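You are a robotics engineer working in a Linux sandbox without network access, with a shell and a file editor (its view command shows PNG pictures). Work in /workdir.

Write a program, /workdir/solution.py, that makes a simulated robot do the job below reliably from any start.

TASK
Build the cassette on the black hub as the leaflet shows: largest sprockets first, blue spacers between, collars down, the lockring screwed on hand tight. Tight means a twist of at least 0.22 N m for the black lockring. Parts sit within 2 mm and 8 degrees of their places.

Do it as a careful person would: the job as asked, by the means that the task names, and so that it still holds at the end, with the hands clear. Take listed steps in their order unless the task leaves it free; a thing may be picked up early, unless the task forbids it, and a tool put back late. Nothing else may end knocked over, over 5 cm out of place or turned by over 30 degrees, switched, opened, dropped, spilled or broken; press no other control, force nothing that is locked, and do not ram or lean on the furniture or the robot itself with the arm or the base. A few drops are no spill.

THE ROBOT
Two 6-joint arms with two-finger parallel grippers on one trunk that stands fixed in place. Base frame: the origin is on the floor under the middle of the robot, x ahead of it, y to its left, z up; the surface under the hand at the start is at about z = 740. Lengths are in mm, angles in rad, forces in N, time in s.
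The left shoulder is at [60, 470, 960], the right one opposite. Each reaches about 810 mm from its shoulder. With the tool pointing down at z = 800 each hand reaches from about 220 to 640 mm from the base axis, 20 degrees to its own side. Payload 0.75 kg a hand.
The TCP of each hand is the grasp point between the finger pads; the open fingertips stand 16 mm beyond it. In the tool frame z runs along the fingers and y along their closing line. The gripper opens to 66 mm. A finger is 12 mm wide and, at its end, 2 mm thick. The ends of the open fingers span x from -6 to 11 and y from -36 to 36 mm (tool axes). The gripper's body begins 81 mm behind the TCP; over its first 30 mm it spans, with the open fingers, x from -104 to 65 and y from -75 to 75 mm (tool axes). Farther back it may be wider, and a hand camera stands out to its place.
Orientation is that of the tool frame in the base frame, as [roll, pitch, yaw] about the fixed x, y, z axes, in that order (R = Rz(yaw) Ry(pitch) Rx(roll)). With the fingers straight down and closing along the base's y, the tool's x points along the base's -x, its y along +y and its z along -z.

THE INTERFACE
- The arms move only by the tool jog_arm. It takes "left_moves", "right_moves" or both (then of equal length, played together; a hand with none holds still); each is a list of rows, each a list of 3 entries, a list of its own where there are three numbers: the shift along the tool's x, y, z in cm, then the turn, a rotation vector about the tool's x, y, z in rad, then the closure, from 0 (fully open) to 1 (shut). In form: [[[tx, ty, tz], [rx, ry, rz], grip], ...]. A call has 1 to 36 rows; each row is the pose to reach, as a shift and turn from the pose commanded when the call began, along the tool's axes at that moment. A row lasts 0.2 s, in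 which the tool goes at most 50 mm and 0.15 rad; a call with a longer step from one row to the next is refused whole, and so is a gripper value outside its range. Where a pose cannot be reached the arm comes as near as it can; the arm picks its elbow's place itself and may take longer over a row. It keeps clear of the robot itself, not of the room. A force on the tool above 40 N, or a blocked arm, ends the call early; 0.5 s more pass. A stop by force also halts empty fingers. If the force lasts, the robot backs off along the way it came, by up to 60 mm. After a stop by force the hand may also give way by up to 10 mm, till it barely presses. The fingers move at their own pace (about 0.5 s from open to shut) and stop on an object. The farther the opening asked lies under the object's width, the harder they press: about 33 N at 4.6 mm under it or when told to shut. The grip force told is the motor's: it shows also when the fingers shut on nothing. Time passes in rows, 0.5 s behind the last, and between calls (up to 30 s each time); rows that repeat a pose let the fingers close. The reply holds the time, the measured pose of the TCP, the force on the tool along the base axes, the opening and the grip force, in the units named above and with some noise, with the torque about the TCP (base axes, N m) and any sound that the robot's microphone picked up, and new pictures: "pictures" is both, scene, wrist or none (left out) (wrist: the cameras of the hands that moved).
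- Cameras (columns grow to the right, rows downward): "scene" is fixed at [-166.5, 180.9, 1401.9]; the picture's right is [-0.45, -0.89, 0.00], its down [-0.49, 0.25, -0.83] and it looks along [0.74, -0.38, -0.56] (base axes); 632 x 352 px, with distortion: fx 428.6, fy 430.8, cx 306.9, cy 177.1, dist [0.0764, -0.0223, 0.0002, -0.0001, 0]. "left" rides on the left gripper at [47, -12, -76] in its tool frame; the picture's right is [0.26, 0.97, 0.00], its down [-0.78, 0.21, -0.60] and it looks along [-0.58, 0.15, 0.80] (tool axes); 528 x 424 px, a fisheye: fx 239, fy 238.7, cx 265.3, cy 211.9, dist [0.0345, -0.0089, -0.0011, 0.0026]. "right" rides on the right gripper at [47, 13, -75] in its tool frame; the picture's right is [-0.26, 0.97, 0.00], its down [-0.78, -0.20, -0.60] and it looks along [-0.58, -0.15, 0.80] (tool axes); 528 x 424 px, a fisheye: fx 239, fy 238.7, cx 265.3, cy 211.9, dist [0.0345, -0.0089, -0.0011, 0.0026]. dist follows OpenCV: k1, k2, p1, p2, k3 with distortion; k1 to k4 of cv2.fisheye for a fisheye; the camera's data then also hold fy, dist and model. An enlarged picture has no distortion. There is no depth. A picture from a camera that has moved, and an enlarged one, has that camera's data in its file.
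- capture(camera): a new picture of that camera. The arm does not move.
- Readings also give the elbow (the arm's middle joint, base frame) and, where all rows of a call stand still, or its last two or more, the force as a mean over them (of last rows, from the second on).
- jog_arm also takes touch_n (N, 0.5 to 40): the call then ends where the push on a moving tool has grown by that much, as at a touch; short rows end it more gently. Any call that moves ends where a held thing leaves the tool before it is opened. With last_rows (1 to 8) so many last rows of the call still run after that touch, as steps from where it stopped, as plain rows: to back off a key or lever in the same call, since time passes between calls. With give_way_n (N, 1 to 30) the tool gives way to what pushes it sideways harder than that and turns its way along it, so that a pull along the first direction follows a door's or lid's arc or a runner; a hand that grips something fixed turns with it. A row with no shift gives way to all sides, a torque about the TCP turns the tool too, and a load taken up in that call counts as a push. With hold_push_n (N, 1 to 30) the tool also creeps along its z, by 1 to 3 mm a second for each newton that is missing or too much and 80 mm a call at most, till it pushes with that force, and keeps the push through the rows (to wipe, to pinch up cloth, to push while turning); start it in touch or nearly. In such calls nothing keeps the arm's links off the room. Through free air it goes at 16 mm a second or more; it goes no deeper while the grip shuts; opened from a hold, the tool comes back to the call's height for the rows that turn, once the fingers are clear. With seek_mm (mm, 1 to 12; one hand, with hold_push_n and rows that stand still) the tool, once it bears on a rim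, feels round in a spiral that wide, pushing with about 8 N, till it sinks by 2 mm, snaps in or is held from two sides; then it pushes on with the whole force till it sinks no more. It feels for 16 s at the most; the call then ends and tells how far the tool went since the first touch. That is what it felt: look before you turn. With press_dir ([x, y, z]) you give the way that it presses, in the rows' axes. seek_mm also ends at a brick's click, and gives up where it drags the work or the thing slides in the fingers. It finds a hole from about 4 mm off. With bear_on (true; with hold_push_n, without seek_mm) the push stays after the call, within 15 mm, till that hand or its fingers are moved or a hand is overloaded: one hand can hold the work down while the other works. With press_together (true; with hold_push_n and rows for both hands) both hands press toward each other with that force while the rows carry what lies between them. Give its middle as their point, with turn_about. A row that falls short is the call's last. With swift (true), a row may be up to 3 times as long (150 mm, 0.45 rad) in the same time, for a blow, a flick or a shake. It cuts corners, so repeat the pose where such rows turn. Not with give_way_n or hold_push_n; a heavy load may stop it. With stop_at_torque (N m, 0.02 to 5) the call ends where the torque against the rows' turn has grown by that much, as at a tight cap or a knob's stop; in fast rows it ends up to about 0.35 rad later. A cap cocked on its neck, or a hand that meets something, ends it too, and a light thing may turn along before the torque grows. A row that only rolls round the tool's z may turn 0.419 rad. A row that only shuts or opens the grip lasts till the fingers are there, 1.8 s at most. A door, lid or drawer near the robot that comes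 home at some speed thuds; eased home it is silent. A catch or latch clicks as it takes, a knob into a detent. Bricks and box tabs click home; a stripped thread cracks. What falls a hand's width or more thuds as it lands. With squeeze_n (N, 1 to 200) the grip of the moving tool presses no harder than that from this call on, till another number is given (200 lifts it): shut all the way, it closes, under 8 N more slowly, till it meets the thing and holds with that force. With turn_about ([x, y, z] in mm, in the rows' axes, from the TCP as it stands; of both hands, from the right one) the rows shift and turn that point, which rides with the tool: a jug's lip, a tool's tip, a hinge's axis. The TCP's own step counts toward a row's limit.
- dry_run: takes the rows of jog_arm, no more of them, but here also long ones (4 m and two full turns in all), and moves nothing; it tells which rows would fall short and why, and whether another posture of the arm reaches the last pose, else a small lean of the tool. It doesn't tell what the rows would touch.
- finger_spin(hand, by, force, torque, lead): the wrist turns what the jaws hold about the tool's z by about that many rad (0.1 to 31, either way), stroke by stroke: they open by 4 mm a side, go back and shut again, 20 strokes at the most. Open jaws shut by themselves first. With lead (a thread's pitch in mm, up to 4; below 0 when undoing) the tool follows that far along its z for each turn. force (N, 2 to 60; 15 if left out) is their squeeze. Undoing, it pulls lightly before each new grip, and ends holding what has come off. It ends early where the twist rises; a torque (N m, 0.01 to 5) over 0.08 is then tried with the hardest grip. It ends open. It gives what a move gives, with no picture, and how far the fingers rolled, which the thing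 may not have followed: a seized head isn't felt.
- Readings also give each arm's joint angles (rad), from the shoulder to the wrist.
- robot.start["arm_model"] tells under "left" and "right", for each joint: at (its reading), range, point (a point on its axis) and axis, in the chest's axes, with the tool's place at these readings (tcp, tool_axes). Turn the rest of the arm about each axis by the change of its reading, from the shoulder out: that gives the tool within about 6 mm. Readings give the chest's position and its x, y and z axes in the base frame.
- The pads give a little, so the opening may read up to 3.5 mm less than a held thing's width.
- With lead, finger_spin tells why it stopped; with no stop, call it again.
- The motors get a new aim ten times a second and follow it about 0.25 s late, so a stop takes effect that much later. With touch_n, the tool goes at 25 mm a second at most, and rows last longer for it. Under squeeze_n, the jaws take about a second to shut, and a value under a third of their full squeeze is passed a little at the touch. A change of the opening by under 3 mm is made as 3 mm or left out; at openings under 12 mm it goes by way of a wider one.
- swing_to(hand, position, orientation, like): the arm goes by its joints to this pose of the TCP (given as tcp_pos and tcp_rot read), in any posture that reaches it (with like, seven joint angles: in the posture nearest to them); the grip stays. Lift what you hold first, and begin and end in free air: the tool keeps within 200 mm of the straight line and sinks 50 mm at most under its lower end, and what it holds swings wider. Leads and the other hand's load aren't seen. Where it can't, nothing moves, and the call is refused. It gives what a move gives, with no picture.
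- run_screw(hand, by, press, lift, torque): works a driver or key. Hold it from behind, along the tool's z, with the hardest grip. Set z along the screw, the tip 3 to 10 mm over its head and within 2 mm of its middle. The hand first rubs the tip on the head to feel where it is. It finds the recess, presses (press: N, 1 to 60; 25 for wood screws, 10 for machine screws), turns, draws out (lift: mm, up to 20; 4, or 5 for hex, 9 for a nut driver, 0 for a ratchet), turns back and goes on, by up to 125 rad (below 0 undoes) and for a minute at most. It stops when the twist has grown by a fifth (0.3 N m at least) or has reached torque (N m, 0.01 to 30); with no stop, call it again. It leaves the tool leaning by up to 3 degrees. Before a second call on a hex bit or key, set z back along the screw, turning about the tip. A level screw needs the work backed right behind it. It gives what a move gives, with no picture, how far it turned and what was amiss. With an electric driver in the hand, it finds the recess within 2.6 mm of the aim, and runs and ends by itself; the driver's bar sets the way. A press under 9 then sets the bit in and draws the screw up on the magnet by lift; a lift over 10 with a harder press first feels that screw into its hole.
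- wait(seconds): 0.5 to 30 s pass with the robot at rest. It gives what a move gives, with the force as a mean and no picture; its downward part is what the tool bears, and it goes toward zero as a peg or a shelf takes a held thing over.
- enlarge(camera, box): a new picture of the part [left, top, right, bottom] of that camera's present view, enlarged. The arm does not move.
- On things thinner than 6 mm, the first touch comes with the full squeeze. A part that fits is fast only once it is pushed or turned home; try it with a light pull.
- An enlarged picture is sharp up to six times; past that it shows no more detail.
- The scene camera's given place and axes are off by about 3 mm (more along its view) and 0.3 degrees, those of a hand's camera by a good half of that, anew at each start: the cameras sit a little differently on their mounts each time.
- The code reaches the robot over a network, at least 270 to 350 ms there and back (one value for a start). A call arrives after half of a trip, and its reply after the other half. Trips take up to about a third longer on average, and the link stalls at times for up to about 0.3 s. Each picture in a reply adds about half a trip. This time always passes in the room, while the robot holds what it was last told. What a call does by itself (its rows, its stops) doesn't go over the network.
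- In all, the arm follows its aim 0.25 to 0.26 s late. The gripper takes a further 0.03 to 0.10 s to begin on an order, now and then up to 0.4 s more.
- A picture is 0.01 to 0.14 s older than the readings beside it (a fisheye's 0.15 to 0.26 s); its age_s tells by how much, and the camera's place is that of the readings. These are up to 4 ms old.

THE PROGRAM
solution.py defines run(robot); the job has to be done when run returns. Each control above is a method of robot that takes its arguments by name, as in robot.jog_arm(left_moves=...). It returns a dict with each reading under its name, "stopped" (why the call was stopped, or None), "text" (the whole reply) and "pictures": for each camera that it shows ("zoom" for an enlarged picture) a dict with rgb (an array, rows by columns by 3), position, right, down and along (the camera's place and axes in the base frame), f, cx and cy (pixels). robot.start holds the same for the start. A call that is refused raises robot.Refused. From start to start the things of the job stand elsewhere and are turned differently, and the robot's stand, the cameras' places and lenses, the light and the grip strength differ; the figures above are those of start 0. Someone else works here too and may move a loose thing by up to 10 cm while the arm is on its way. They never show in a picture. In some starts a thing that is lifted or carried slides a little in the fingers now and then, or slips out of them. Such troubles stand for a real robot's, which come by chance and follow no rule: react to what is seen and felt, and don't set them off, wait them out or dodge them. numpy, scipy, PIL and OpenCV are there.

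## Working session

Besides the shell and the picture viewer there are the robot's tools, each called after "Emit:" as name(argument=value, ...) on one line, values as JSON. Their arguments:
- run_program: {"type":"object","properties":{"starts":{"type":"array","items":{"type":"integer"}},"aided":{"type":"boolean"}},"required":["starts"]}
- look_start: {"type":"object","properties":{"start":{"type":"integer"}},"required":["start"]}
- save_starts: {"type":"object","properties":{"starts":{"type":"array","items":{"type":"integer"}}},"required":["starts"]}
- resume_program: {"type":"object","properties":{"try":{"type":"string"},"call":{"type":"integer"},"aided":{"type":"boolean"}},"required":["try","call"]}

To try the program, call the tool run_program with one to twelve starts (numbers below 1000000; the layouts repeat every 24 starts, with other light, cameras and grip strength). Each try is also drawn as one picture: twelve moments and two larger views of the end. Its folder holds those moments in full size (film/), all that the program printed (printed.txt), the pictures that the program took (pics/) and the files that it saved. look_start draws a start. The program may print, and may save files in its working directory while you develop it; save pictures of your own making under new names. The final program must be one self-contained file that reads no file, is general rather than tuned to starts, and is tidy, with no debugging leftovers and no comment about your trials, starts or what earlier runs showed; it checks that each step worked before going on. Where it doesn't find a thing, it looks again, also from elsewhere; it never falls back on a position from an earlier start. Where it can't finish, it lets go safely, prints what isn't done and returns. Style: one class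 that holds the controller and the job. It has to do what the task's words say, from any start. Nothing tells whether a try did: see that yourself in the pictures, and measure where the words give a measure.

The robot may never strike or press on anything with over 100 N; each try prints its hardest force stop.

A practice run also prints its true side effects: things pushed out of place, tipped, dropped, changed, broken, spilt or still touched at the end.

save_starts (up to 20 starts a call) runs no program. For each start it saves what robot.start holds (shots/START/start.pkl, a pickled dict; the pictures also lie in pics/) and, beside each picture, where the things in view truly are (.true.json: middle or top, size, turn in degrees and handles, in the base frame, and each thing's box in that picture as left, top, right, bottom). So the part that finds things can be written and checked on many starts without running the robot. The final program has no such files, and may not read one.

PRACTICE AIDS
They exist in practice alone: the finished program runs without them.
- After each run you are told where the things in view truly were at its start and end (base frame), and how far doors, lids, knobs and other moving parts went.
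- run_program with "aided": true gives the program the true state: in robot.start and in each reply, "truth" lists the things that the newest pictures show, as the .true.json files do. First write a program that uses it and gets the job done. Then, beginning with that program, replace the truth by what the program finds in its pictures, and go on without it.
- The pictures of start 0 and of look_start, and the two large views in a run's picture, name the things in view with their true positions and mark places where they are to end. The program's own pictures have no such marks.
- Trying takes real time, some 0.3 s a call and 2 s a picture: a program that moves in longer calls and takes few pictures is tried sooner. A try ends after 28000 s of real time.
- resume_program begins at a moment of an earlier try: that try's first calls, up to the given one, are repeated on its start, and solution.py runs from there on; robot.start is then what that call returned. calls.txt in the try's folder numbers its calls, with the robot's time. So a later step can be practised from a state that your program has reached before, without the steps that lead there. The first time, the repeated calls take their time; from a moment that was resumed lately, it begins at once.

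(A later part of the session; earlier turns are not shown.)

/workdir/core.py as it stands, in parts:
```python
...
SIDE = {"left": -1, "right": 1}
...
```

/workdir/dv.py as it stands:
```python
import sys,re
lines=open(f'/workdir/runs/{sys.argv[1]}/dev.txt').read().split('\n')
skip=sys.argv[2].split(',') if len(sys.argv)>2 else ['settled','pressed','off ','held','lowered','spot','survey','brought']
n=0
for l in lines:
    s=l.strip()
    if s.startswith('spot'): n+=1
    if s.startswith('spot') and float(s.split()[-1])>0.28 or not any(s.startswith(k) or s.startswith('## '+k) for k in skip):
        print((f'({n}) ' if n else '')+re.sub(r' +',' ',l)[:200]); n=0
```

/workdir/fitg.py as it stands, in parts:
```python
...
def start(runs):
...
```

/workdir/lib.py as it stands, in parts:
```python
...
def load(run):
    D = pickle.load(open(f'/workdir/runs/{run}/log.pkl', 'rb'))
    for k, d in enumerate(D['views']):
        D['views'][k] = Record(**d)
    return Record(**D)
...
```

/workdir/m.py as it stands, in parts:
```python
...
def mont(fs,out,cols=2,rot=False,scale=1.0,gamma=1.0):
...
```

```bash
cd /workdir && python3 dv.py 033_start7 | grep -v "^ close\|^ take\|^ gripped" | head -170
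```

```text
hub [ 511.95 -103.68 898.4 ] [-0.04 2.48 1.4 ] [ 0. 0. -0.02] 0.77
 grasp left face True 0.0 1.0 0.57 0.36 40.1
call 52 heard thud
## drop sprocket cluster [ 513.9 39.16 1013.18]
TROUBLE the sprocket cluster left the fingers
(44)  spot [566.81 -22.22 745. ] [611.34 3.6 743.08] [-0.01 -0. -1. ] 0.55
 confirm [612.5 4.59 744.34] [-0. -0. -1.] 0.58
TROUBLE there is no room to grip the sprocket cluster
(1)  spot [612.5 4.59 745. ] [610.92 4.37 744.07] [-0.01 0. -1. ] 0.73
 confirm [611.63 4.38 744.37] [-0.01 -0. -1. ] 0.57
TROUBLE there is no room to grip the sprocket cluster
(1)  spot [611.63 4.38 745. ] [610.98 4.17 743.84] [-0.01 0. -1. ] 0.72
 confirm [611.84 4.23 744.57] [-0.01 -0. -1. ] 0.57
TROUBLE there is no room to grip the sprocket cluster
(1)  spot [611.84 4.23 745. ] [610.92 4.33 743.77] [-0.01 0. -1. ] 0.73
 confirm [611.49 4.35 744.52] [-0.01 -0. -1. ] 0.57
TROUBLE there is no room to grip the sprocket cluster
(1)  spot [611.49 4.35 745. ] [610.68 4.2 743.79] [-0.01 0. -1. ] 0.72
 confirm [611.81 4.3 744.3 ] [-0.01 -0. -1. ] 0.57
TROUBLE there is no room to grip the sprocket cluster
(1)  spot [611.81 4.3 745. ] [610.78 4.28 743.85] [-0.01 0. -1. ] 0.73
 confirm [611.6 4.39 743.9 ] [-0.01 -0. -1. ] 0.56
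TROUBLE there is no room to grip the sprocket cluster
## GAVE UP sprocket cluster there is no room to grip the sprocket cluster lost
 grasp right rim True 0.0 1.0 0.83 0.75 87.63
call 153 heard thud
## drop first spacer [ 511.33 -103.85 918.82]
TROUBLE the first spacer left the fingers
(101)  spot [ 230. -140. 745.] [ 217.21 -168.18 744.05] [-0.03 -0.05 1. ] 0.59
 confirm [ 217.48 -167.89 744.17] [-0. 0.01 1. ] 0.51
 grasp right rim True 2.5 0.5 0.82 0.72 42.03
 seat [-0.28 0.16 1.48] [-0.28 1.07 -0. ] 0.45 hub [-0.13 0.99 -0.16] 0.77
## done first spacer call 320 t 663.5 real 706
 grasp left face True 0.0 1.0 0.52 0.36 39.43
## drop 21-tooth sprocket [508.95 129.8 846.99]
TROUBLE the 21-tooth sprocket left the fingers
(37)  spot [506.98 130.86 745. ] [508.29 129.44 792.74] [-0.2 -0.98 0. ] 0.57
 confirm [506.49 122.57 790.96] [-0.31 0.65 0.69] 0.1
(1)  spot [576.98 130.86 745. ] [508.51 129.32 792.89] [-0.2 -0.98 0. ] 0.58
 confirm [508.15 130.35 796.65] [ 0. -0.02 1. ] 0.09
(8)  spot [540. 130. 745.] [508.9 130.42 793.48] [ 0.2 0.98 -0. ] 0.55
 confirm [509.16 131.3 793.66] [ 0.2 0.98 -0. ] 0.56
 grasp left face True 0.0 1.0 0.47 0.36 39.07
 wide 0.76
 seat [ 0.21 0.68 14.7 ] [-3.32 1.63 -1.04] 0.19 hub [ 0.03 -0.57 -0.79] 0.74
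 seat [-0.24 -0.17 10.21] [-10.17 0.52 -0.65] 0.53 hub [-0.26 -0.76 -1.16] 0.72
 seat [-0.14 0.1 0.12] [-0.33 -0.46 0.29] 0.6 hub [0.56 0.48 0.25] 0.74
## done 21-tooth sprocket call 444 t 942.4 real 996
 grasp right rim True 0.0 1.0 0.71 0.75 81.26
## drop second spacer [ 516.07 -110.72 924.93]
TROUBLE the second spacer left the fingers
(1)  spot [ 549.9 -187.93 745. ] [ 584.46 -171.16 758.33] [0.12 0.04 0.99] 0.59
 confirm [ 592.96 -169.09 741.15] [ 0. -0.01 1. ] 0.69
 grasp right rim True 2.5 0.5 0.16 0.72 9.42
 route lacks right 0.24 3 [ 7.7 11.07]
 seat [-0.02 1.1 1.63] [ 1.11 -0.27 -0. ] 0.34 hub [0.1 0.83 0.16] 0.78
## done second spacer call 516 t 1069.3 real 1125
 grasp left face True 0.0 1.0 0.57 0.35 39.53
## drop 19-tooth sprocket [484.73 12.25 827.76]
TROUBLE the 19-tooth sprocket left the fingers
(10)  spot [470. -10. 745.] [484.18 13.27 790.04] [ 0.19 0.98 -0.04] 0.57
 confirm [485.87 13.96 789.8 ] [ 0.19 0.98 -0.04] 0.6
 grasp left face True 0.0 1.0 0.6 0.35 39.69
 wide 0.68
 seat [ 0.29 -0.45 10.9 ] [ 2.28 2.89 -0.88] 0.18 hub [-0.02 -0.61 -0.7 ] 0.76
 seat [-0.01 0.84 5.09] [ 3.09 3.89 -1.07] 0.27 hub [-0.29 -1. -0.79] 0.74
 seat [-0.09 -0. 0.11] [-0.14 0.36 -0. ] 0.53 hub [0.6 0.22 0.26] 0.74
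## done 19-tooth sprocket call 610 t 1264.4 real 1307
 grasp right rim True 0.0 1.0 0.86 0.75 88.14
call 625 heard thud
## drop third spacer [ 498.84 -114.31 932.22]
TROUBLE the third spacer left the fingers
(69)  spot [ 300. -140. 745.] [ 312.94 -106.7 744.46] [ 0.04 -0.08 1. ] 0.53
 confirm [ 314.37 -104.49 743.44] [ 0.01 -0. 1. ] 0.68
 grasp right rim True 2.5 0.5 0.78 0.72 41.7
 seat [0.39 0.09 1.88] [-0.01 0.12 0. ] 0.39 hub [-0.05 0.95 -0.12] 0.77
## done third spacer call 752 t 1466.7 real 1551
 grasp left face True 0.0 1.0 0.59 0.35 38.98
## drop 17-tooth sprocket [516.55 204.41 842.73]
TROUBLE the 17-tooth sprocket left the fingers
(1)  spot [514.84 182.15 745. ] [512.64 172.32 768.91] [0. 0. 1.] 0.68
 confirm [512.88 172.21 768.53] [0. 0. 1.] 0.73
 grasp left wall False 2.5 0.2 0.69 None 1.39
TROUBLE the fingers missed the 17-tooth sprocket
 grasp left wall False 2.5 0.2 0.64 None 1.29
TROUBLE the 17-tooth sprocket is not in its place
(1)  spot [512.54 172.44 745. ] [534.25 200.79 754.64] [0.08 0.39 0.92] 0.6
 confirm [534.26 200.19 755.01] [0.08 0.39 0.92] 0.69
 grasp left wall False 0.0 0.5 0.36 None 1.81
 meeting right face True 1.0 0.91 None 0.2 [52.27 24.06 86.11 22.63 44.18 14.05]
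 meeting left face True 1.0 0.8 0.35 0.44 [ 38.83 33.88 70.56 46.37 81.99 -45.15]
 wide 0.64
 seat [ 0.13 -0.93 2.39] [ 0.38 -2.03 -0.66] 0.19 hub [-0.08 -0.93 -0.45] 0.76
 seat [0.19 0.03 5.43] [ 1.96 -8.59 -0.32] 0.42 hub [ 0.03 -0.9 -0.96] 0.7
 seat [ 0.14 -0.22 -0.08] [ 0.43 -0.05 -0.41] 0.54 hub [0.5 0.61 0.3 ] 0.73
## done 17-tooth sprocket call 890 t 1752.5 real 1842
 grasp left face True 0.0 1.0 0.72 0.35 39.82
slab holder [ 0.87 -8.62 0.02]
 grasp left face True 0.0 1.0 0.69 0.35 39.6
## drop 15-tooth sprocket [499.39 85.29 833.35]
TROUBLE the 15-tooth sprocket left the fingers
(19)  spot [498.69 85.68 745. ] [499.31 83.29 781.45] [0.19 0.98 0.08] 0.35
 confirm [499.42 82.49 780.88] [0.19 0.98 0.07] 0.38
 grasp left face True 0.0 1.0 0.64 0.35 39.58
 wide 0.33
 wide 0.3
TROUBLE row 1 steps farther than a row can; nothing moved
 wide 0.37
 wide 0.35
 wide 0.3
 seat [0.12 0.02 3.22] [-3.56 -1.85 -0.73] 0.28 hub [ 0.16 -0.91 -0.56] 0.76
 seat [0.06 0.02 3.28] [-4.16 -2.01 -0.45] 0.33 hub [-0.18 -0.94 -1.1 ] 0.7
 seat [-0.1 -0.7 -0.67] [-1.12 2.09 -0.31] 0.27 hub [0.36 0.47 0.33] 0.77
## done 15-tooth sprocket call 1006 t 2015.9 real 2124
 grasp right rim True 0.0 1.0 0.72 0.74 83.04
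call 1022 heard thud
## drop 13-tooth sprocket [ 479.98 -140.53 970.96]
TROUBLE the 13-tooth sprocket left the fingers
(1)  spot [ 527.53 -228.3 745. ] [ 511.11 -205.95 742.24] [0.01 0. 1. ] 0.72
 confirm [ 512.21 -205.03 742.75] [ 0. -0. 1.] 0.72
 grasp right rim True 2.5 0.2 0.55 0.61 12.25
 wide 0.68
 seat [-0.15 -0.33 -0.29] [ 0.04 -0.18 -0.21] 0.41 hub [-1.78 -0.6 -0.05] 0.8
## done 13-tooth sprocket call 1074 t 2136.0 real 2226
 grasp right rim True 0.0 1.0 0.85 0.75 87.95
## drop 11-tooth sprocket [ 512.99 -104. 911.97]
TROUBLE the 11-tooth sprocket left the fingers
(10)  spot [ 511.95 -103.68 878.4 ] [ 511.81 -103.98 890.56] [-0.04 -0.22 0.97] 0.35
 confirm [ 512.08 -104.34 886.44] [ 0.03 -0.01 1. ] 0.32
 seat [ 0.31 -0.1 -0.02] [-0.22 -0.46 -0.18] 0.54 hub [ 0.35 -0.56 -0.14] 0.75
## done 11-tooth sprocket call 1111 t 2203.1 real 2286
 grasp right rim True 0.0 1.0 0.78 0.76 87.22
call 1123 heard thud
## drop lockring [ 532.79 -181.11 918.72]
TROUBLE the lockring left the fingers
(1)  spot [ 526.4 -257.89 745. ] [ 492.15 -266.95 763.77] [-0.46 -0.07 -0.88] 0.68
 confirm [ 492.75 -267.51 764.86] [-0.47 -0.07 -0.88] 0.73
 grasp right rim False 0.0 1.0 0.51 None 5.12
 meeting left face False 1.0 0.9 None 0.2 [ 51.11 16.88 99.54 32.48 33.91 -73.83]
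 meeting right rim True 1.0 0.77 0.76 0.96 [ 76.45 27.07 88.26 -58.84 52.91 -76.72]
 ring [-1.54 -0.61 4.48] [ 0. -0. 1.] 0.71
 stroke 0 False [0. 0.05] 2.1 18.5
 stroke 1 False [0. 0.04] 1.0 18.7
 stroke 2 False [0. 0.05] 0.9 18.8
 ring [-1.61 -0.79 3.71] [ 0. -0. 1.] 0.71
 stroke 3 False [0. 0.08] 1.2 18.2
 stroke 4 False [0. 0.03] 1.4 18.9
 stroke 5 False [0. 0.02] 0.5 19.1
 ring [-1.6 -0.6 2.86] [ 0. -0. 1.] 0.69
 stroke 6 False [0. 0.04] 0.6 18.6
 stroke 7 False [0. 0.05] 0.1 18.9
 stroke 8 False [0. 0.04] -0.4 19.0
 ring [-1.62 -0.42 1.84] [ 0. -0. 1.] 0.68
 stroke 9 False [0. 0.3] 0.1 19.9
 ring [-1.7 -0.64 1.68] [ 0. -0. 1.] 0.71
 stroke 10 True [0. 0.27 0.4 0.3 0.23 0.29 0.48] 2.4 32.3
 ring [-1.36 -0.17 1.35] [0.01 0. 1. ] 0.7
## done lockring call 1256 t 2527.8 real 2595
## end call 1257 t 2533.2 real 2598
```

```bash
cd /workdir && ls runs/033_start12 runs/033_start12/film | head -60; cat show.py; cat dbg.py; cat t_drag.py; sed -n 1,186p src/b_geom.py
```

```text
runs/033_start12:
calls.txt
dev.txt
film
film.png
log.pkl
pics
printed.txt
solution.py
state_1110.pkl
state_1134.pkl
state_1205.pkl
state_1231.pkl
state_1278.pkl
state_1312.pkl
state_2154.pkl
state_2455.pkl
state_306.pkl
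state_321.pkl
state_37.pkl
state_397.pkl
state_424.pkl
state_489.pkl
state_503.pkl

runs/033_start12/film:
00_0s.png
01_122s.png
02_262s.png
03_657s.png
04_1001s.png
05_1519s.png
06_2074s.png
07_2982s.png
08_3484s.png
09_4289s.png
10_5020s.png
11_6042s.png
from lib import *
import sys
P={p.name:p for p in cassette_parts()}
def prep(v):
    if v.rgb.dtype==np.uint8: v.rgb=v.rgb.astype(np.float32)/v.balance
    c=getattr(v,'covers',[]); mask_fingers(v,[c for h in SIDE for c in finger_corners(v.tools[h],v.open[h])]); v.covers=c or []; return v
def outline_of(v,part,T):
    side=1 if (v.T[:3,3]-T[:3,3])@T[:3,2]>0 else -1
    return np.vstack(part_outlines(part.kind,part.teeth,side))
def picture(v,size=440,label='',marks=True):
    prep(v); im=bgr(v.rgb,0.6,0.65); s=size/max(im.shape); im=cv2.resize(im,None,fx=s,fy=s,interpolation=cv2.INTER_AREA if s<1 else cv2.INTER_CUBIC)
    if marks and getattr(v,'fit',None) is not None and v.part:
        v.covers=[]
        dots(im,project(v,carry(v.fit,in_sight(v,outline_of(v,P[v.part],v.fit),v.fit)[:,0])),(0,255,0),s,0.7)
    if marks and getattr(v,'hub',None) is not None:
        dots(im,project(v,carry(v.hub,in_sight(v,np.vstack(hub_outlines()),v.hub)[:,0])),(255,255,0),s,0.5)
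    cv2.putText(im,f'{label} {v.call} {v.hand} {getattr(v,"tag","")}',(4,14),0,0.5,(0,255,255)); return im
if __name__=='__main__':
    ims=[]; size=440; marks=True
    for a in sys.argv[1:]:
        if a.isdigit(): size=int(a); continue
        if a=='plain': marks=False; continue
        r,_,sel=a.partition(':'); D=load(r)
        V=[v for v in D.views if not sel or any(int(x.split('-')[0])<=v.call<=int(x.split('-')[-1]) if x[0].isdigit() else getattr(v,'tag','')==x for x in sel.split(','))]
        ims+=[picture(v,size,r[:3],marks) for v in V]
    print(len(ims)); m.mont(ims[-16:],'v/m.png',min(1800//size,len(ims)))
from lib import *
import sys
def job_from(run,n):
    job=CassetteJob.__new__(CassetteJob); vars(job).update(pickle.load(open(f'/workdir/runs/{run}/state_{n}.pkl','rb')))
    for p,f in zip(job.parts,cassette_parts()): p.grasps=f.grasps
    return job
def by_normal(c,n):
    n=unit(n); x=unit(np.cross(n,(0.3,1,0.1))); return pose(np.c_[x,np.cross(n,x),n],c)
from dbg import *
import time
for run,n,i,c,nv in (('032_start12',37,0,(610.7,-1.8,744.6),(0,0,-1)),('032_start12',37,0,(610.7,-1.8,744.6),(0,0,1)),('031_start3',290,4,(518.75,-48.5,765),(0.01,.39,.92)),('031_start3',290,4,(522,-41,772.3),(0.01,.13,.99)),('031_start3',158,2,(514,126.5,777.5),(0.05,-.57,.82)),('031_start3',1667,10,(615,-307,745),(0,0,-1)),('031_start3',1667,10,(600,-105,746),(0,0,1)),('031_start3',290,4,(615,-60,741),(0,0,1))):
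    j=job_from(run,n); p=j.parts[i]; p.state,p.pose,p.tried='found',by_normal(c,nv),[]
    t0=time.time(); h,g,s=j.best_hand(p,p.pose,p.grasps); print(p.name,c,h,g and (g.kind,g.worth,g.press),'%.4f'%s,'%.1fs'%(time.time()-t0))
    if s<POOR_GRASP:
        t0=time.time(); pl=j.plan_drag(p,2*s); print('    drag',pl and (pl[0],pl[1].worth,(p.pose@pl[1].T)[:3,2],pl[2]),'%.1fs'%(time.time()-t0))


# ---------------------------------------------------------------- poses and least squares

def pose(R=None, p=(0, 0, 0)):
    T = np.eye(4)
    if R is not None:
        T[:3, :3] = R
    T[:3, 3] = p
    return T


def shift(x, y, z):
    return pose(p=(x, y, z))


def turn(vector):
    return pose(cv2.Rodrigues(np.array(vector, float))[0])


def turn_z(angle):
    c, s = np.cos(angle), np.sin(angle)
    return np.array([[c, -s, 0, 0], [s, c, 0, 0], [0, 0, 1, 0], [0, 0, 0, 1]])


def turn_y(angle):
    c, s = np.cos(angle), np.sin(angle)
    return np.array([[c, 0, s, 0], [0, 1, 0, 0], [-s, 0, c, 0], [0, 0, 0, 1]])


POINT_DOWN = turn_y(np.pi)


def inverse(T):
    return pose(T[:3, :3].T, -T[:3, :3].T @ T[:3, 3])


def carry(T, points):
    return np.asarray(points, float) @ T[:3, :3].T + T[:3, 3]


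def rotvec(T):
    return Rotation.from_matrix(T[:3, :3]).as_rotvec()


def nudged(T, x):
    """T shifted by x[:3] and turned by x[3:6] in its own axes."""
    return T @ pose(turn(x[3:6])[:3, :3], x[:3])


def blend(A, B, share):
    return pose(A[:3, :3] @ turn(share * rotvec(inverse(A) @ B))[:3, :3], A[:3, 3] + share * (B[:3, 3] - A[:3, 3]))


def unit(v):
    v = np.asarray(v, float)
    return v / np.maximum(np.linalg.norm(v, axis=-1, keepdims=True), 1e-9)


def level(angle):
    return np.stack([np.cos(angle), np.sin(angle), np.zeros_like(angle)], -1)


def wrap(angle, period=2 * np.pi):
    return (angle + period / 2) % period - period / 2


def second(pair):
    return pair[1]


def solve(residual, x, spread, scale, rounds=3):
    """Robust Gauss-Newton fit.  x has a prior of zero with the given spread; residuals over scale count less."""
    x = np.array(x, float)
    free = np.flatnonzero(spread)
    steps = np.eye(len(x))[free] * spread
    for _ in range(rounds):
        r = residual(x)
        J = np.array([residual(x + 1e-3 * step) - r for step in steps]).T * 1e3
        dx = np.zeros(len(free))
        for _ in range(3):
            weight = 1 / (scale ** 2 + (r + J @ dx) ** 2)
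            H = J.T @ (J * weight[:, None]) + np.eye(len(free))
            dx = -np.linalg.solve(H, J.T @ (weight * r) + x[free] / spread[free])
        x += dx @ steps
    return x


# ---------------------------------------------------------------- arms

SIDE = {"left": -1, "right": 1}
OTHER = {"left": "right", "right": "left"}
UPPER_ARM = np.array([59.5, 0.0, 300.0])
FOREARM = 300.0
HAND = 199.7
JOINT_RANGE = np.array([[-3.05, 3.05], [-1.81, 1.22], [0.2, 3.1], [-3.05, 3.05], [-1.83, 2.19], [-3.05, 3.05]])
# Errors of an arm: joint zeros (6), bending under weight (2), base pose (6) and camera mount (6).
ERROR_MEAN = np.r_[np.zeros(6), 0.02 * DEG, 0.12 * DEG, np.zeros(12)]
ERROR_SPREAD = np.r_[np.array([1, 1, 1, 2.5, 2.5, 2.5, 0.03, 0.08]) * DEG, [5] * 3, [0.3 * DEG] * 3,
                     [1.5] * 3, [0.2 * DEG] * 3]


def shoulder(hand):
    return np.array([60.0, -470.0 * SIDE[hand], 960.0])


def outward(hand, point):
    """The heading from the shoulder to point."""
    return np.arctan2(*(point - shoulder(hand))[1::-1])


def links(hand, q):
    """The poses of the elbow, the wrist and the tool."""
    s = SIDE[hand]
    elbow = pose(p=shoulder(hand)) @ turn_z(s * q[0]) @ turn_y(q[1]) @ pose(p=UPPER_ARM)
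    wrist = elbow @ turn_y(q[2]) @ shift(0, 0, FOREARM)
    return elbow, wrist, wrist @ turn_z(s * q[3]) @ turn_y(q[4]) @ turn_z(s * q[5]) @ shift(0, 0, HAND)


def forward(hand, q):
    return links(hand, q)[2]


def joints_for(hand, T):
    """The joint angles, elbow up and wrist bent down, that put the tool at T; None if it is too far."""
    s = SIDE[hand]
    w = T[:3, 3] - HAND * T[:3, 2] - shoulder(hand)
    upper, offset = np.linalg.norm(UPPER_ARM), np.arctan2(UPPER_ARM[0], UPPER_ARM[2])
    cosine = (w @ w - upper ** 2 - FOREARM ** 2) / (2 * upper * FOREARM)
    if abs(cosine) > 1:
        return None
    bend, heading = np.arccos(cosine), np.arctan2(w[1], w[0])
    lean = np.arctan2(np.hypot(w[0], w[1]), w[2]) - np.arctan2(FOREARM * np.sin(bend), upper + FOREARM * cosine)
    M = (turn_z(heading) @ turn_y(lean + bend)).T @ pose(T[:3, :3])
    return np.array([s * heading, lean - offset, bend + offset, s * np.arctan2(M[1, 2], M[0, 2]),
                     np.arccos(np.clip(M[2, 2], -1, 1)), s * np.arctan2(M[2, 1], -M[2, 0])])


def joint_margin(q):
    """How far the arm is from a joint's end, from full stretch and from a straight wrist."""
    if q is None:
        return -1.0
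    to_ends = np.minimum(q - JOINT_RANGE[:, 0], JOINT_RANGE[:, 1] - q) * (1, 2.5, 1, 1, 1, 1)
    return min(to_ends.min(), q[4] - 0.1)


def weight_torques(hand, q, load=0.0):
    """The torque of the arm's weight and of a load (kg) at the shoulder and the elbow (N m)."""
    elbow, wrist, tool = links(hand, q)
    out = level(SIDE[hand] * q[0]) / 1000
    e, w, h, t = (np.vstack([elbow[:3, 3], wrist[:3, 3], carry(tool, [(0, 0, -110), (0, 0, 40)])]) - shoulder(hand)) @ out
    return 9.81 * np.array([0.4 * e + 0.35 * (e + w) + 0.9 * h + load * t, 0.35 * (w - e) + 0.9 * (h - e) + load * (t - e)])


def joint_errors(hand, q, errors):
    return errors[:6] + np.r_[0, errors[6:8] * weight_torques(hand, q), 0, 0, 0]


def base_error(hand, errors):
    return nudged(pose(p=shoulder(hand)), errors[8:14]) @ pose(p=-shoulder(hand))


def true_tool(hand, q, errors):
    return base_error(hand, errors) @ forward(hand, q + joint_errors(hand, q, errors))


def true_joints(hand, T, errors):
    """The readings at which the tool is truly at T."""
    q = joints_for(hand, inverse(base_error(hand, errors)) @ T)
    return None if q is None else q - joint_errors(hand, q, errors)


def true_camera(view, errors):
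    return true_tool(view.hand, view.q, errors) @ nudged(view.mount, errors[14:20])


def read_joints(hand, reply):
    """The joint readings, refined by the finer reading of the tool's pose."""
    q = np.delete(reply[hand + "_joint angles"], 2)
    goal = pose(Rotation.from_euler("xyz", reply[hand + "_tcp_rot"]).as_matrix(), reply[hand + "_tcp_pos"])

    def residual(x):
        off = inverse(goal) @ forward(hand, q + x)
        return np.r_[off[:3, 3] / 0.15, rotvec(off) / 0.0007] / 10

    return q + solve(residual, np.zeros(6), np.full(6, 0.001), 0.1, rounds=1)
```

```bash
cd /workdir && grep -n "spot" runs/033_start12/dev.txt | awk '{print $NF, $0}' | sort -rn | awk '$1>0.15 && $1<0.4' | head -40; grep -n "##" runs/033_start12/dev.txt | head -40; ls runs/033_start12/pics | wc -l; cat lib.py
```

```text
0.35 689:  spot [ 266.12 -273.17  745.  ] [ 248.9  -266.06  740.49] [-0.16 -0.03  0.99] 0.35
0.34 768:  spot [431.71 127.71 745.  ] [431.61 125.67 780.4 ] [ 0.16  0.99 -0.01] 0.34
0.25 972:  spot [640. -10. 745.] [603.11  -9.72 753.42] [-0.05 -0.2   0.98] 0.25
0.24 979:  spot [710. 130. 745.] [705.56 152.22 768.41] [-0.64 -0.31 -0.71] 0.24
0.24 201:  spot [ 413.75 -123.13  745.  ] [ 388.67 -151.28  747.29] [-0.06  0.03  1.  ] 0.24
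0.24 1401:  spot [ 448.53 -315.7   745.  ] [ 468.43 -322.61  804.87] [ 0.12 -0.01 -0.99] 0.24
0.24 1181:  spot [540. 260. 745.] [533.37 297.11 788.41] [-0.43  0.18 -0.89] 0.24
0.23 914:  spot [710.  60. 745.] [679.26  77.73 770.03] [0.76 0.31 0.57] 0.23
0.23 1121:  spot [540. 330. 745.] [534.02 321.49 798.81] [0.61 0.15 0.78] 0.23
0.22 912:  spot [710. -10. 745.] [746.97 -44.55 758.84] [-0.6  -0.14 -0.79] 0.22
0.21 974:  spot [640.  60. 745.] [677.38  69.19 767.52] [0.72 0.22 0.66] 0.21
0.21 971:  spot [570. -10. 745.] [611.95  -7.36 759.68] [ 0.05 -0.35  0.94] 0.21
0.21 911:  spot [640.  60. 745.] [679.49  78.4  768.1 ] [0.72 0.3  0.63] 0.21
0.21 880:  spot [513.77 -98.5  877.93] [ 518.1  -116.31  871.46] [ 0.16 -0.07  0.98] 0.21
0.21 869:  spot [ 710. -140.  745.] [ 729.76 -157.37  762.63] [ 0.4  -0.4   0.82] 0.21
0.21 613:  spot [640. 190. 745.] [654.07 168.27 773.27] [0.71 0.02 0.7 ] 0.21
0.21 1250:  spot [ 370. -470.  745.] [ 370.26 -513.81  772.99] [ 0.53 -0.79  0.3 ] 0.21
0.21 1062:  spot [640. 190. 745.] [664.9  168.74 774.18] [0.8  0.42 0.43] 0.21
0.2 977:  spot [710.  60. 745.] [685.08  55.67 756.04] [-0.63 -0.11 -0.77] 0.2
0.2 969:  spot [ 710. -140.  745.] [ 730.36 -126.9   773.12] [-0.97  0.05  0.26] 0.2
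0.2 865:  spot [640. -70. 745.] [610.69 -43.53 775.49] [-0.02 -1.   -0.04] 0.2
0.2 615:  spot [570. 260. 745.] [560.02 283.77 792.04] [ 0.94 -0.08  0.34] 0.2
0.2 369:  spot [570. -10. 745.] [604.34   6.56 763.07] [-0.05 -0.26  0.96] 0.2
0.2 1153:  spot [ 370. -340.  745.] [ 400.56 -348.99  735.88] [ 0.03 -0.03  1.  ] 0.2
0.2 1068:  spot [640. 330. 745.] [650.16 268.08 783.94] [0.81 0.12 0.58] 0.2
0.2 1067:  spot [570. 330. 745.] [585.72 354.18 770.99] [-0.    0.81  0.59] 0.2
0.2 1055:  spot [540. 260. 745.] [547.68 268.79 784.17] [ 0.96 -0.05  0.29] 0.2
0.2 1032:  spot [ 640. -410.  745.] [ 652.57 -414.38  780.95] [-0.73 -0.64 -0.24] 0.2
0.19 852:  spot [513.77 -98.5  877.93] [497.45 -86.29 873.24] [ 0.02 -0.02  1.  ] 0.19
0.19 833:  spot [513.77 -98.5  877.93] [ 498.81 -108.38  882.43] [-0.06  0.27 -0.96] 0.19
0.19 759:  spot [431.71 127.71 745.  ] [434.14 127.67 776.03] [0.31 0.94 0.13] 0.19
0.19 534:  spot [540. 260. 745.] [550.55 278.92 779.13] [0.68 0.1  0.73] 0.19
0.19 389:  spot [ 570. -210.  745.] [ 503.55 -214.25  750.75] [ 0.16 -0.04  0.99] 0.19
0.19 1193:  spot [ 540. -610.  745.] [ 520.91 -609.96  765.5 ] [-0.5  -0.83  0.25] 0.19
0.19 1118:  spot [540. 260. 745.] [562.6  299.58 765.29] [-0.95  0.04 -0.3 ] 0.19
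0.19 1117:  spot [400. 190. 745.] [432.39 196.46 761.31] [ 0.08  0.53 -0.84] 0.19
0.19 1038:  spot [710. -10. 745.] [741.27 -28.36 790.49] [-0.05 -0.09 -0.99] 0.19
0.19 1035:  spot [640. -10. 745.] [649.24 -20.29 788.22] [-0.89 -0.06 -0.46] 0.19
0.18 879:  spot [582.21 -30.59 745.  ] [589.57 -52.18 770.65] [-0.2  -0.94 -0.28] 0.18
0.18 371:  spot [570.  60. 745.] [598.3   10.95 755.08] [-0.02 -0.01  1.  ] 0.18
4:## surveyed call 37 t 106.5 real 77
11:## drop sprocket cluster [569.11 -24.52 964.44]
122:## GAVE UP sprocket cluster a pose is out of the left arm's reach lost
128:## drop first spacer [ 429.03 -199.03  793.37]
139:## brought first spacer call 306 t 773.8 real 774
149:## done first spacer call 321 t 797.6 real 810
155:## drop 21-tooth sprocket [444.59 161.41 925.1 ]
177:## brought 21-tooth sprocket call 397 t 990.7 real 1023
190:## done 21-tooth sprocket call 424 t 1062.2 real 1086
197:## drop second spacer [ 503.13 -109.02  933.67]
222:## brought second spacer call 489 t 1165.5 real 1181
232:## done second spacer call 503 t 1189.6 real 1214
238:## drop 19-tooth sprocket [513.47 -98.8  914.43]
675:## GAVE UP 19-tooth sprocket the 19-tooth sprocket is nowhere to be seen lost
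684:## drop third spacer [ 194.66 -272.54  845.67]
704:## brought third spacer call 1110 t 2345.3 real 2546
714:## done third spacer call 1134 t 2378.6 real 2594
720:## drop 17-tooth sprocket [442.96 207.41 839.11]
742:## brought 17-tooth sprocket call 1205 t 2555.9 real 2770
751:## done 17-tooth sprocket call 1231 t 2602.6 real 2814
757:## drop 15-tooth sprocket [433.01 126.95 825.84]
779:## brought 15-tooth sprocket call 1278 t 2713.3 real 2913
806:## done 15-tooth sprocket call 1312 t 2774.3 real 2975
822:## drop 13-tooth sprocket [ 514.19 -100.02  924.33]
1259:## GAVE UP 13-tooth sprocket the 13-tooth sprocket is nowhere to be seen lost
1272:## drop 11-tooth sprocket [343.5    1.66 911.91]
1352:## brought 11-tooth sprocket call 2154 t 4689.8 real 5086
1389:## GAVE UP 11-tooth sprocket a pose is out of the right arm's reach held
1396:## drop lockring [ 400.62 -394.25  857.89]
1448:## brought lockring call 2455 t 5456.7 real 5801
1515:## GAVE UP lockring a pose is out of the right arm's reach held
1516:## end call 2672 t 6042.3 real 6362
2264
import pickle, numpy as np, cv2, m
from core import *
np.set_printoptions(linewidth=200, suppress=True, precision=2)
def load(run):
    D = pickle.load(open(f'/workdir/runs/{run}/log.pkl', 'rb'))
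    for k, d in enumerate(D['views']):
        D['views'][k] = Record(**d)
    return Record(**D)
def bgr(rgb, gain=0.55, gamma=0.8):
    return np.ascontiguousarray((255 * np.clip(rgb * gain, 0, 1) ** gamma).astype('u1')[..., ::-1])
def grid(im, half, step, every=10):
    for v in np.arange(-(half // every) * every, half + 1, every):
        p = int(round((v + half) / step)); c = (0, 255, 0) if v == 0 else (0, 200, 200) if v % (5 * every) == 0 else (90, 90, 0)
        o = im.copy(); cv2.line(o, (p, 0), (p, im.shape[0]), c, 1); cv2.line(o, (0, p), (im.shape[1], p), c, 1); im = cv2.addWeighted(o, 0.5, im, 0.5, 0)
    return im
def dots(im, px, c=(0, 255, 0), s=1.0, r=1):
    for p in px:
        if np.all(np.abs(p) < 5000): cv2.circle(im, tuple(int(round(v)) for v in ((p + 0.5) * s - 0.5) * 16), int(r * 16), c, -1, cv2.LINE_AA, 4)
    return im
```

View /workdir/runs/033_start12/film/06_2074s.png

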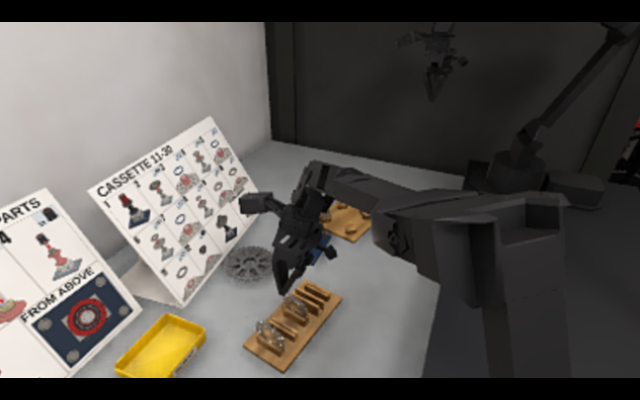

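```bash
cd /workdir && python3 - <<'E'
from show import *
D=load('033_start12')
V=[v for v in D.views if getattr(v,'tag','')=='spot' and v.part in('13-tooth sprocket','19-tooth sprocket')]
def aim(v):
    T=v.T; return T[:3,3]+T[:3,2]*(750-T[2,3])/T[2,2]
import numpy as np
print(len(V), [k for k in vars(V[0])])
sel=[]
for tx,ty,name in ((610,0,'13'),(710,-340,'13'),(710,-270,'13'),(640,-200,'13'),(610,0,'19'),(710,-340,'19'),(710,-270,'19'),(640,-140,'19')):
    W=sorted([v for v in V if v.part.startswith(name)],key=lambda v:np.linalg.norm(aim(v)[:2]-(tx,ty)))[:2]
    sel+=W
ims=[]
for v in sel:
    im=cv2.resize(v.rgb[...,::-1],(330,330)); cv2.putText(im,f'{v.call} {v.part[:2]} {aim(v)[:2].round()}',(4,14),0,0.5,(0,255,255)); ims.append(im)
m.mont(ims,'v/m.png',4)
E
```

```text
871 ['hand', 'q', 'mount', 'T', 'rgb', 'balance', 'focal', 'centre', 'fisheye', 'covers', 'call', 'tools', 'open', 'id', 'tag', 'part', 'fit', 'hub', 'guess']
```

View /workdir/v/m.png

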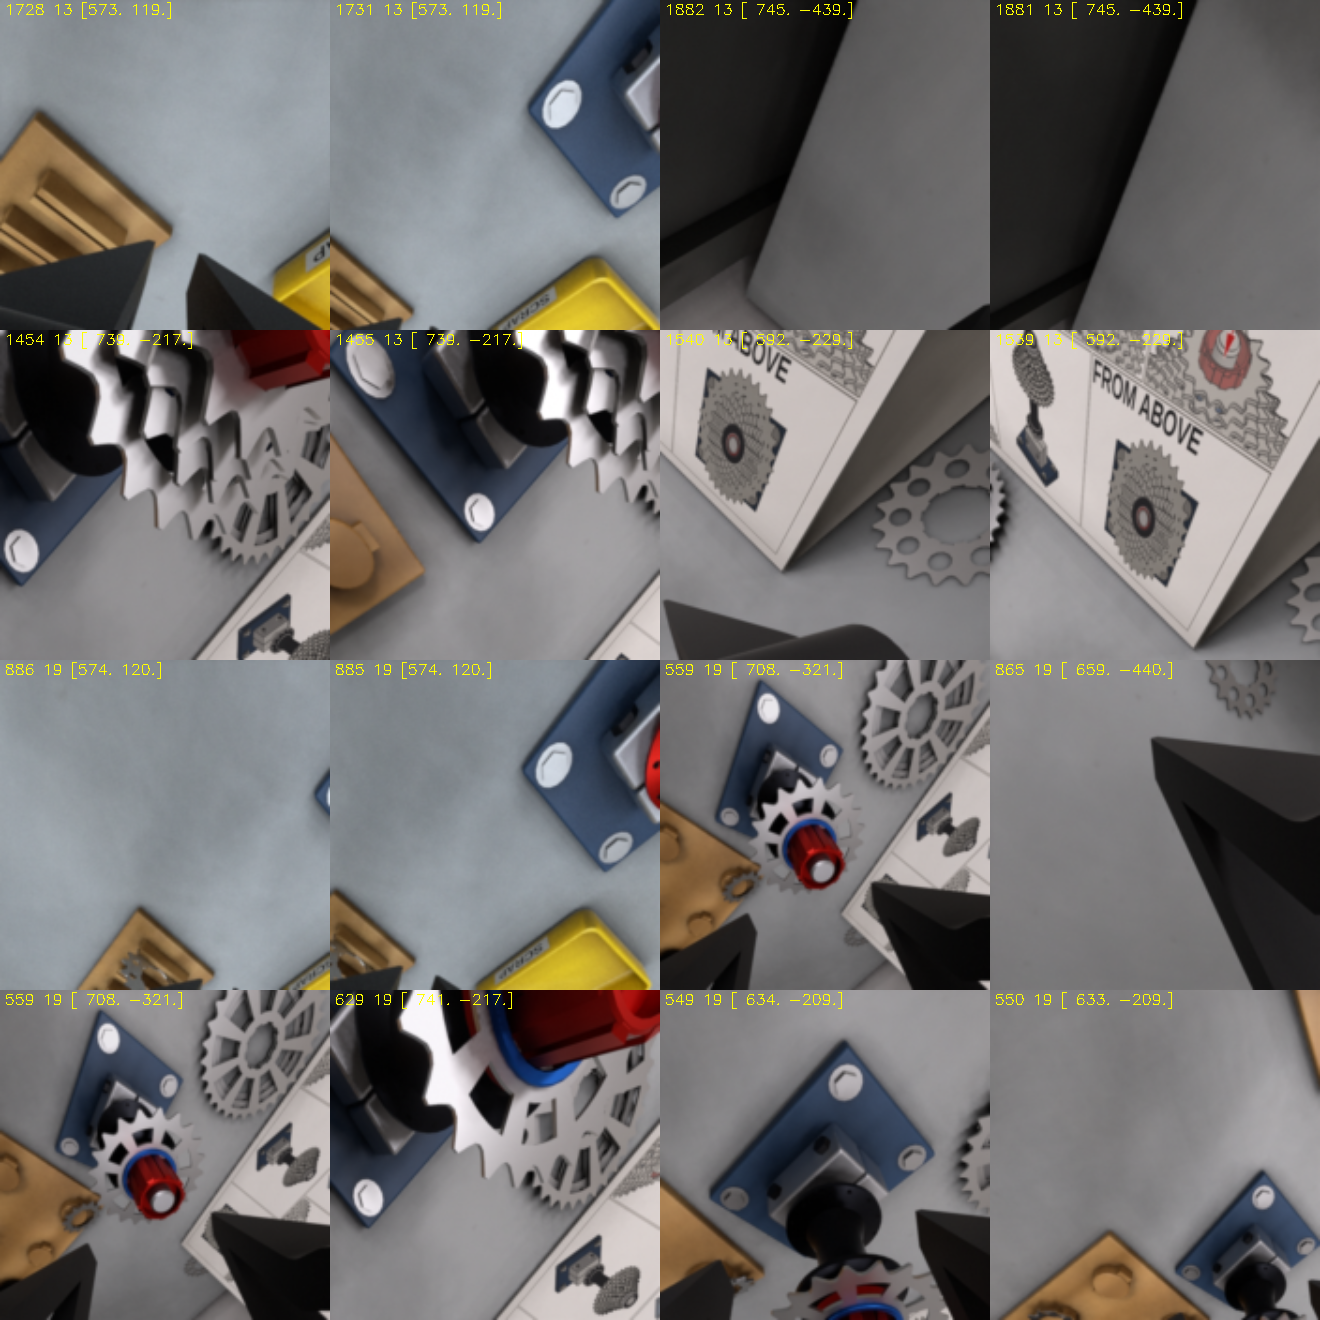

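```bash
cd /workdir && python3 - <<'E'
from lib import *
import glob
for run in ('033_start12','033_start7','032_start9','032_start12'):
    D=load(run)
    q=np.array([[r.get(h+'_joint angles',[0]*7)[1] for h in SIDE] for n,k,r in D.log if 'left_joint angles' in r])
    print(run,q.max(0), np.degrees(D.errors['left'][:6]))
    for i,(n,k,r) in enumerate(D.log):
        if any('reach' in a for a in r):
            h='right' if 'right_moves' in k else 'left'
            print(i+1,[ (a,r[a]) for a in r if 'reach' in a], r[h+'_tcp_pos'], r[h+'_joint angles'], D.log[i-1][2][h+'_tcp_pos'], D.log[i-1][2][h+'_joint angles'], len(k[h+'_moves']))
E
python3 - <<'E'
import pickle
d=pickle.load(open('/workdir/shots/0/start.pkl','rb')) if __import__('os').path.exists('/workdir/shots/0/start.pkl') else None
if d: print(d['arm_model']['left'])
E
grep -n "steps farther" -B12 -A3 runs/033_start7/dev.txt | cut -c1-200
```

```text
033_start12 [1.14 1.02] [-0.56  0.69 -0.53 -1.07  2.56  4.82]
1060 [('right hand out of reach, approached as far as the arm can', "row 19 (row 19: the arm would meet the robot's body; short by 15.0 mm and 0.122 rad)")] [197.2, -285.9, 839.5] [0.529, 0.145, 0.0, 2.37, 0.536, 1.075, 0.237] [389.1, -374.2, 808.3] [0.442, 0.367, 0.0, 2.026, -0.347, 0.925, 2.227] 24
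1078 [('right hand out of reach, approached as far as the arm can', "row 6 (row 6: the arm would meet the robot's body; short by 7.0 mm and 0.0 rad)")] [254.2, -273.5, 773.0] [0.972, 0.321, 0.0, 2.309, -0.401, 0.688, 2.443] [252.1, -271.0, 784.9] [0.984, 0.288, 0.0, 2.297, -0.377, 0.744, 2.426] 9
2038 [('right hand out of reach, approached as far as the arm can', "row 20 (row 20: the arm would meet the robot's body; short by 16.0 mm and 0.087 rad)")] [144.2, -369.1, 873.1] [0.93, -0.075, 0.0, 2.48, -0.037, 1.304, 0.852] [328.3, -47.0, 923.1] [0.644, 0.511, 0.0, 1.974, 1.845, 1.169, 0.077] 24
033_start7 [1.09 1.01] [-0.19  0.44 -0.38 -0.63  1.33 -0.18]
032_start9 [0.96 0.8 ] [-0.28 -0.1   0.04  0.05 -0.    0.84]
032_start12 [0.95 0.84] [-0.6   0.64 -0.46 -1.05  2.56  4.8 ]
{'at': [0.92066, 0.37018, 0.0, 1.11788, 0.00035, 1.66609, 0.91822], 'range': [[-3.05433, 3.05433], [-1.81514, 1.22173], [0.0, 0.0], [0.03491, 3.10669], [-3.05433, 3.05433], [-1.8326, 2.19911], [-3.05433, 3.05433]], 'point': [[60.0, 470.0, -48.0], [60.0, 470.0, 0.0], [60.0, 470.0, 0.0], [159.3, 339.4, 258.1], [279.9, 180.8, 274.7], [340.3, 101.4, 282.9], [339.4, 102.5, 178.2]], 'axis': [[0.0, 0.0, -1.0], [0.796, 0.6053, 0.0], [0.0, 0.0, 0.0], [0.796, 0.6053, 0.0], [-0.6032, 0.7933, -0.0827], [0.796, 0.6053, -0.0004], [0.0079, -0.0098, 0.9999]], 'slides': [False, False, False, False, False, False, False], 'tcp': [338.7, 103.4, 83.2], 'tool_axes': [[-1.0, 0.0017, 0.0072], [0.0018, 1.0, 0.0098], [-0.0072, 0.0098, -0.9999]]}
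532-  take left face True 0.0 1.0 0.64 0.35
533-    settled 3 0.68 -0.84
534-  gripped 1.0 33.0 [ 0.89 -0.1   0.28] [2.8, -3.2, 0.0]
535-    wide 0.33
536-  held [-2.42  1.48 -0.49] [-0.17 -0.46 -0.1 ] 0.33 hub [ 0.3  -0.66 -0.18] 0.82
537-       off [-0.86  0.33 12.44] [-0.06 -0.85  0.14]
538-## brought 15-tooth sprocket call 960 t 1915.6 real 1998
539-    settled 1 0.12 4.9
540-    wide 0.3
541-  held [ 0.22 -0.05  1.22] [   0.82   -1.54 -144.02] 0.31 hub [ 0.32 -0.72 -0.03] 0.85
542-       off [0.36 0.11 4.43] [ 1.18  0.4  15.87]
543-    settled 0 0.17 4.93
544:TROUBLE row 1 steps farther than a row can; nothing moved
545-    wide 0.37
546-  held [-0.28 -0.69  0.7 ] [ 0.04  0.59 -0.04] 0.37 hub [ 0.21 -0.83  0.02] 0.82
547-       off [-0.31  1.14 12.72] [-0.18  1.02  0.21]
```

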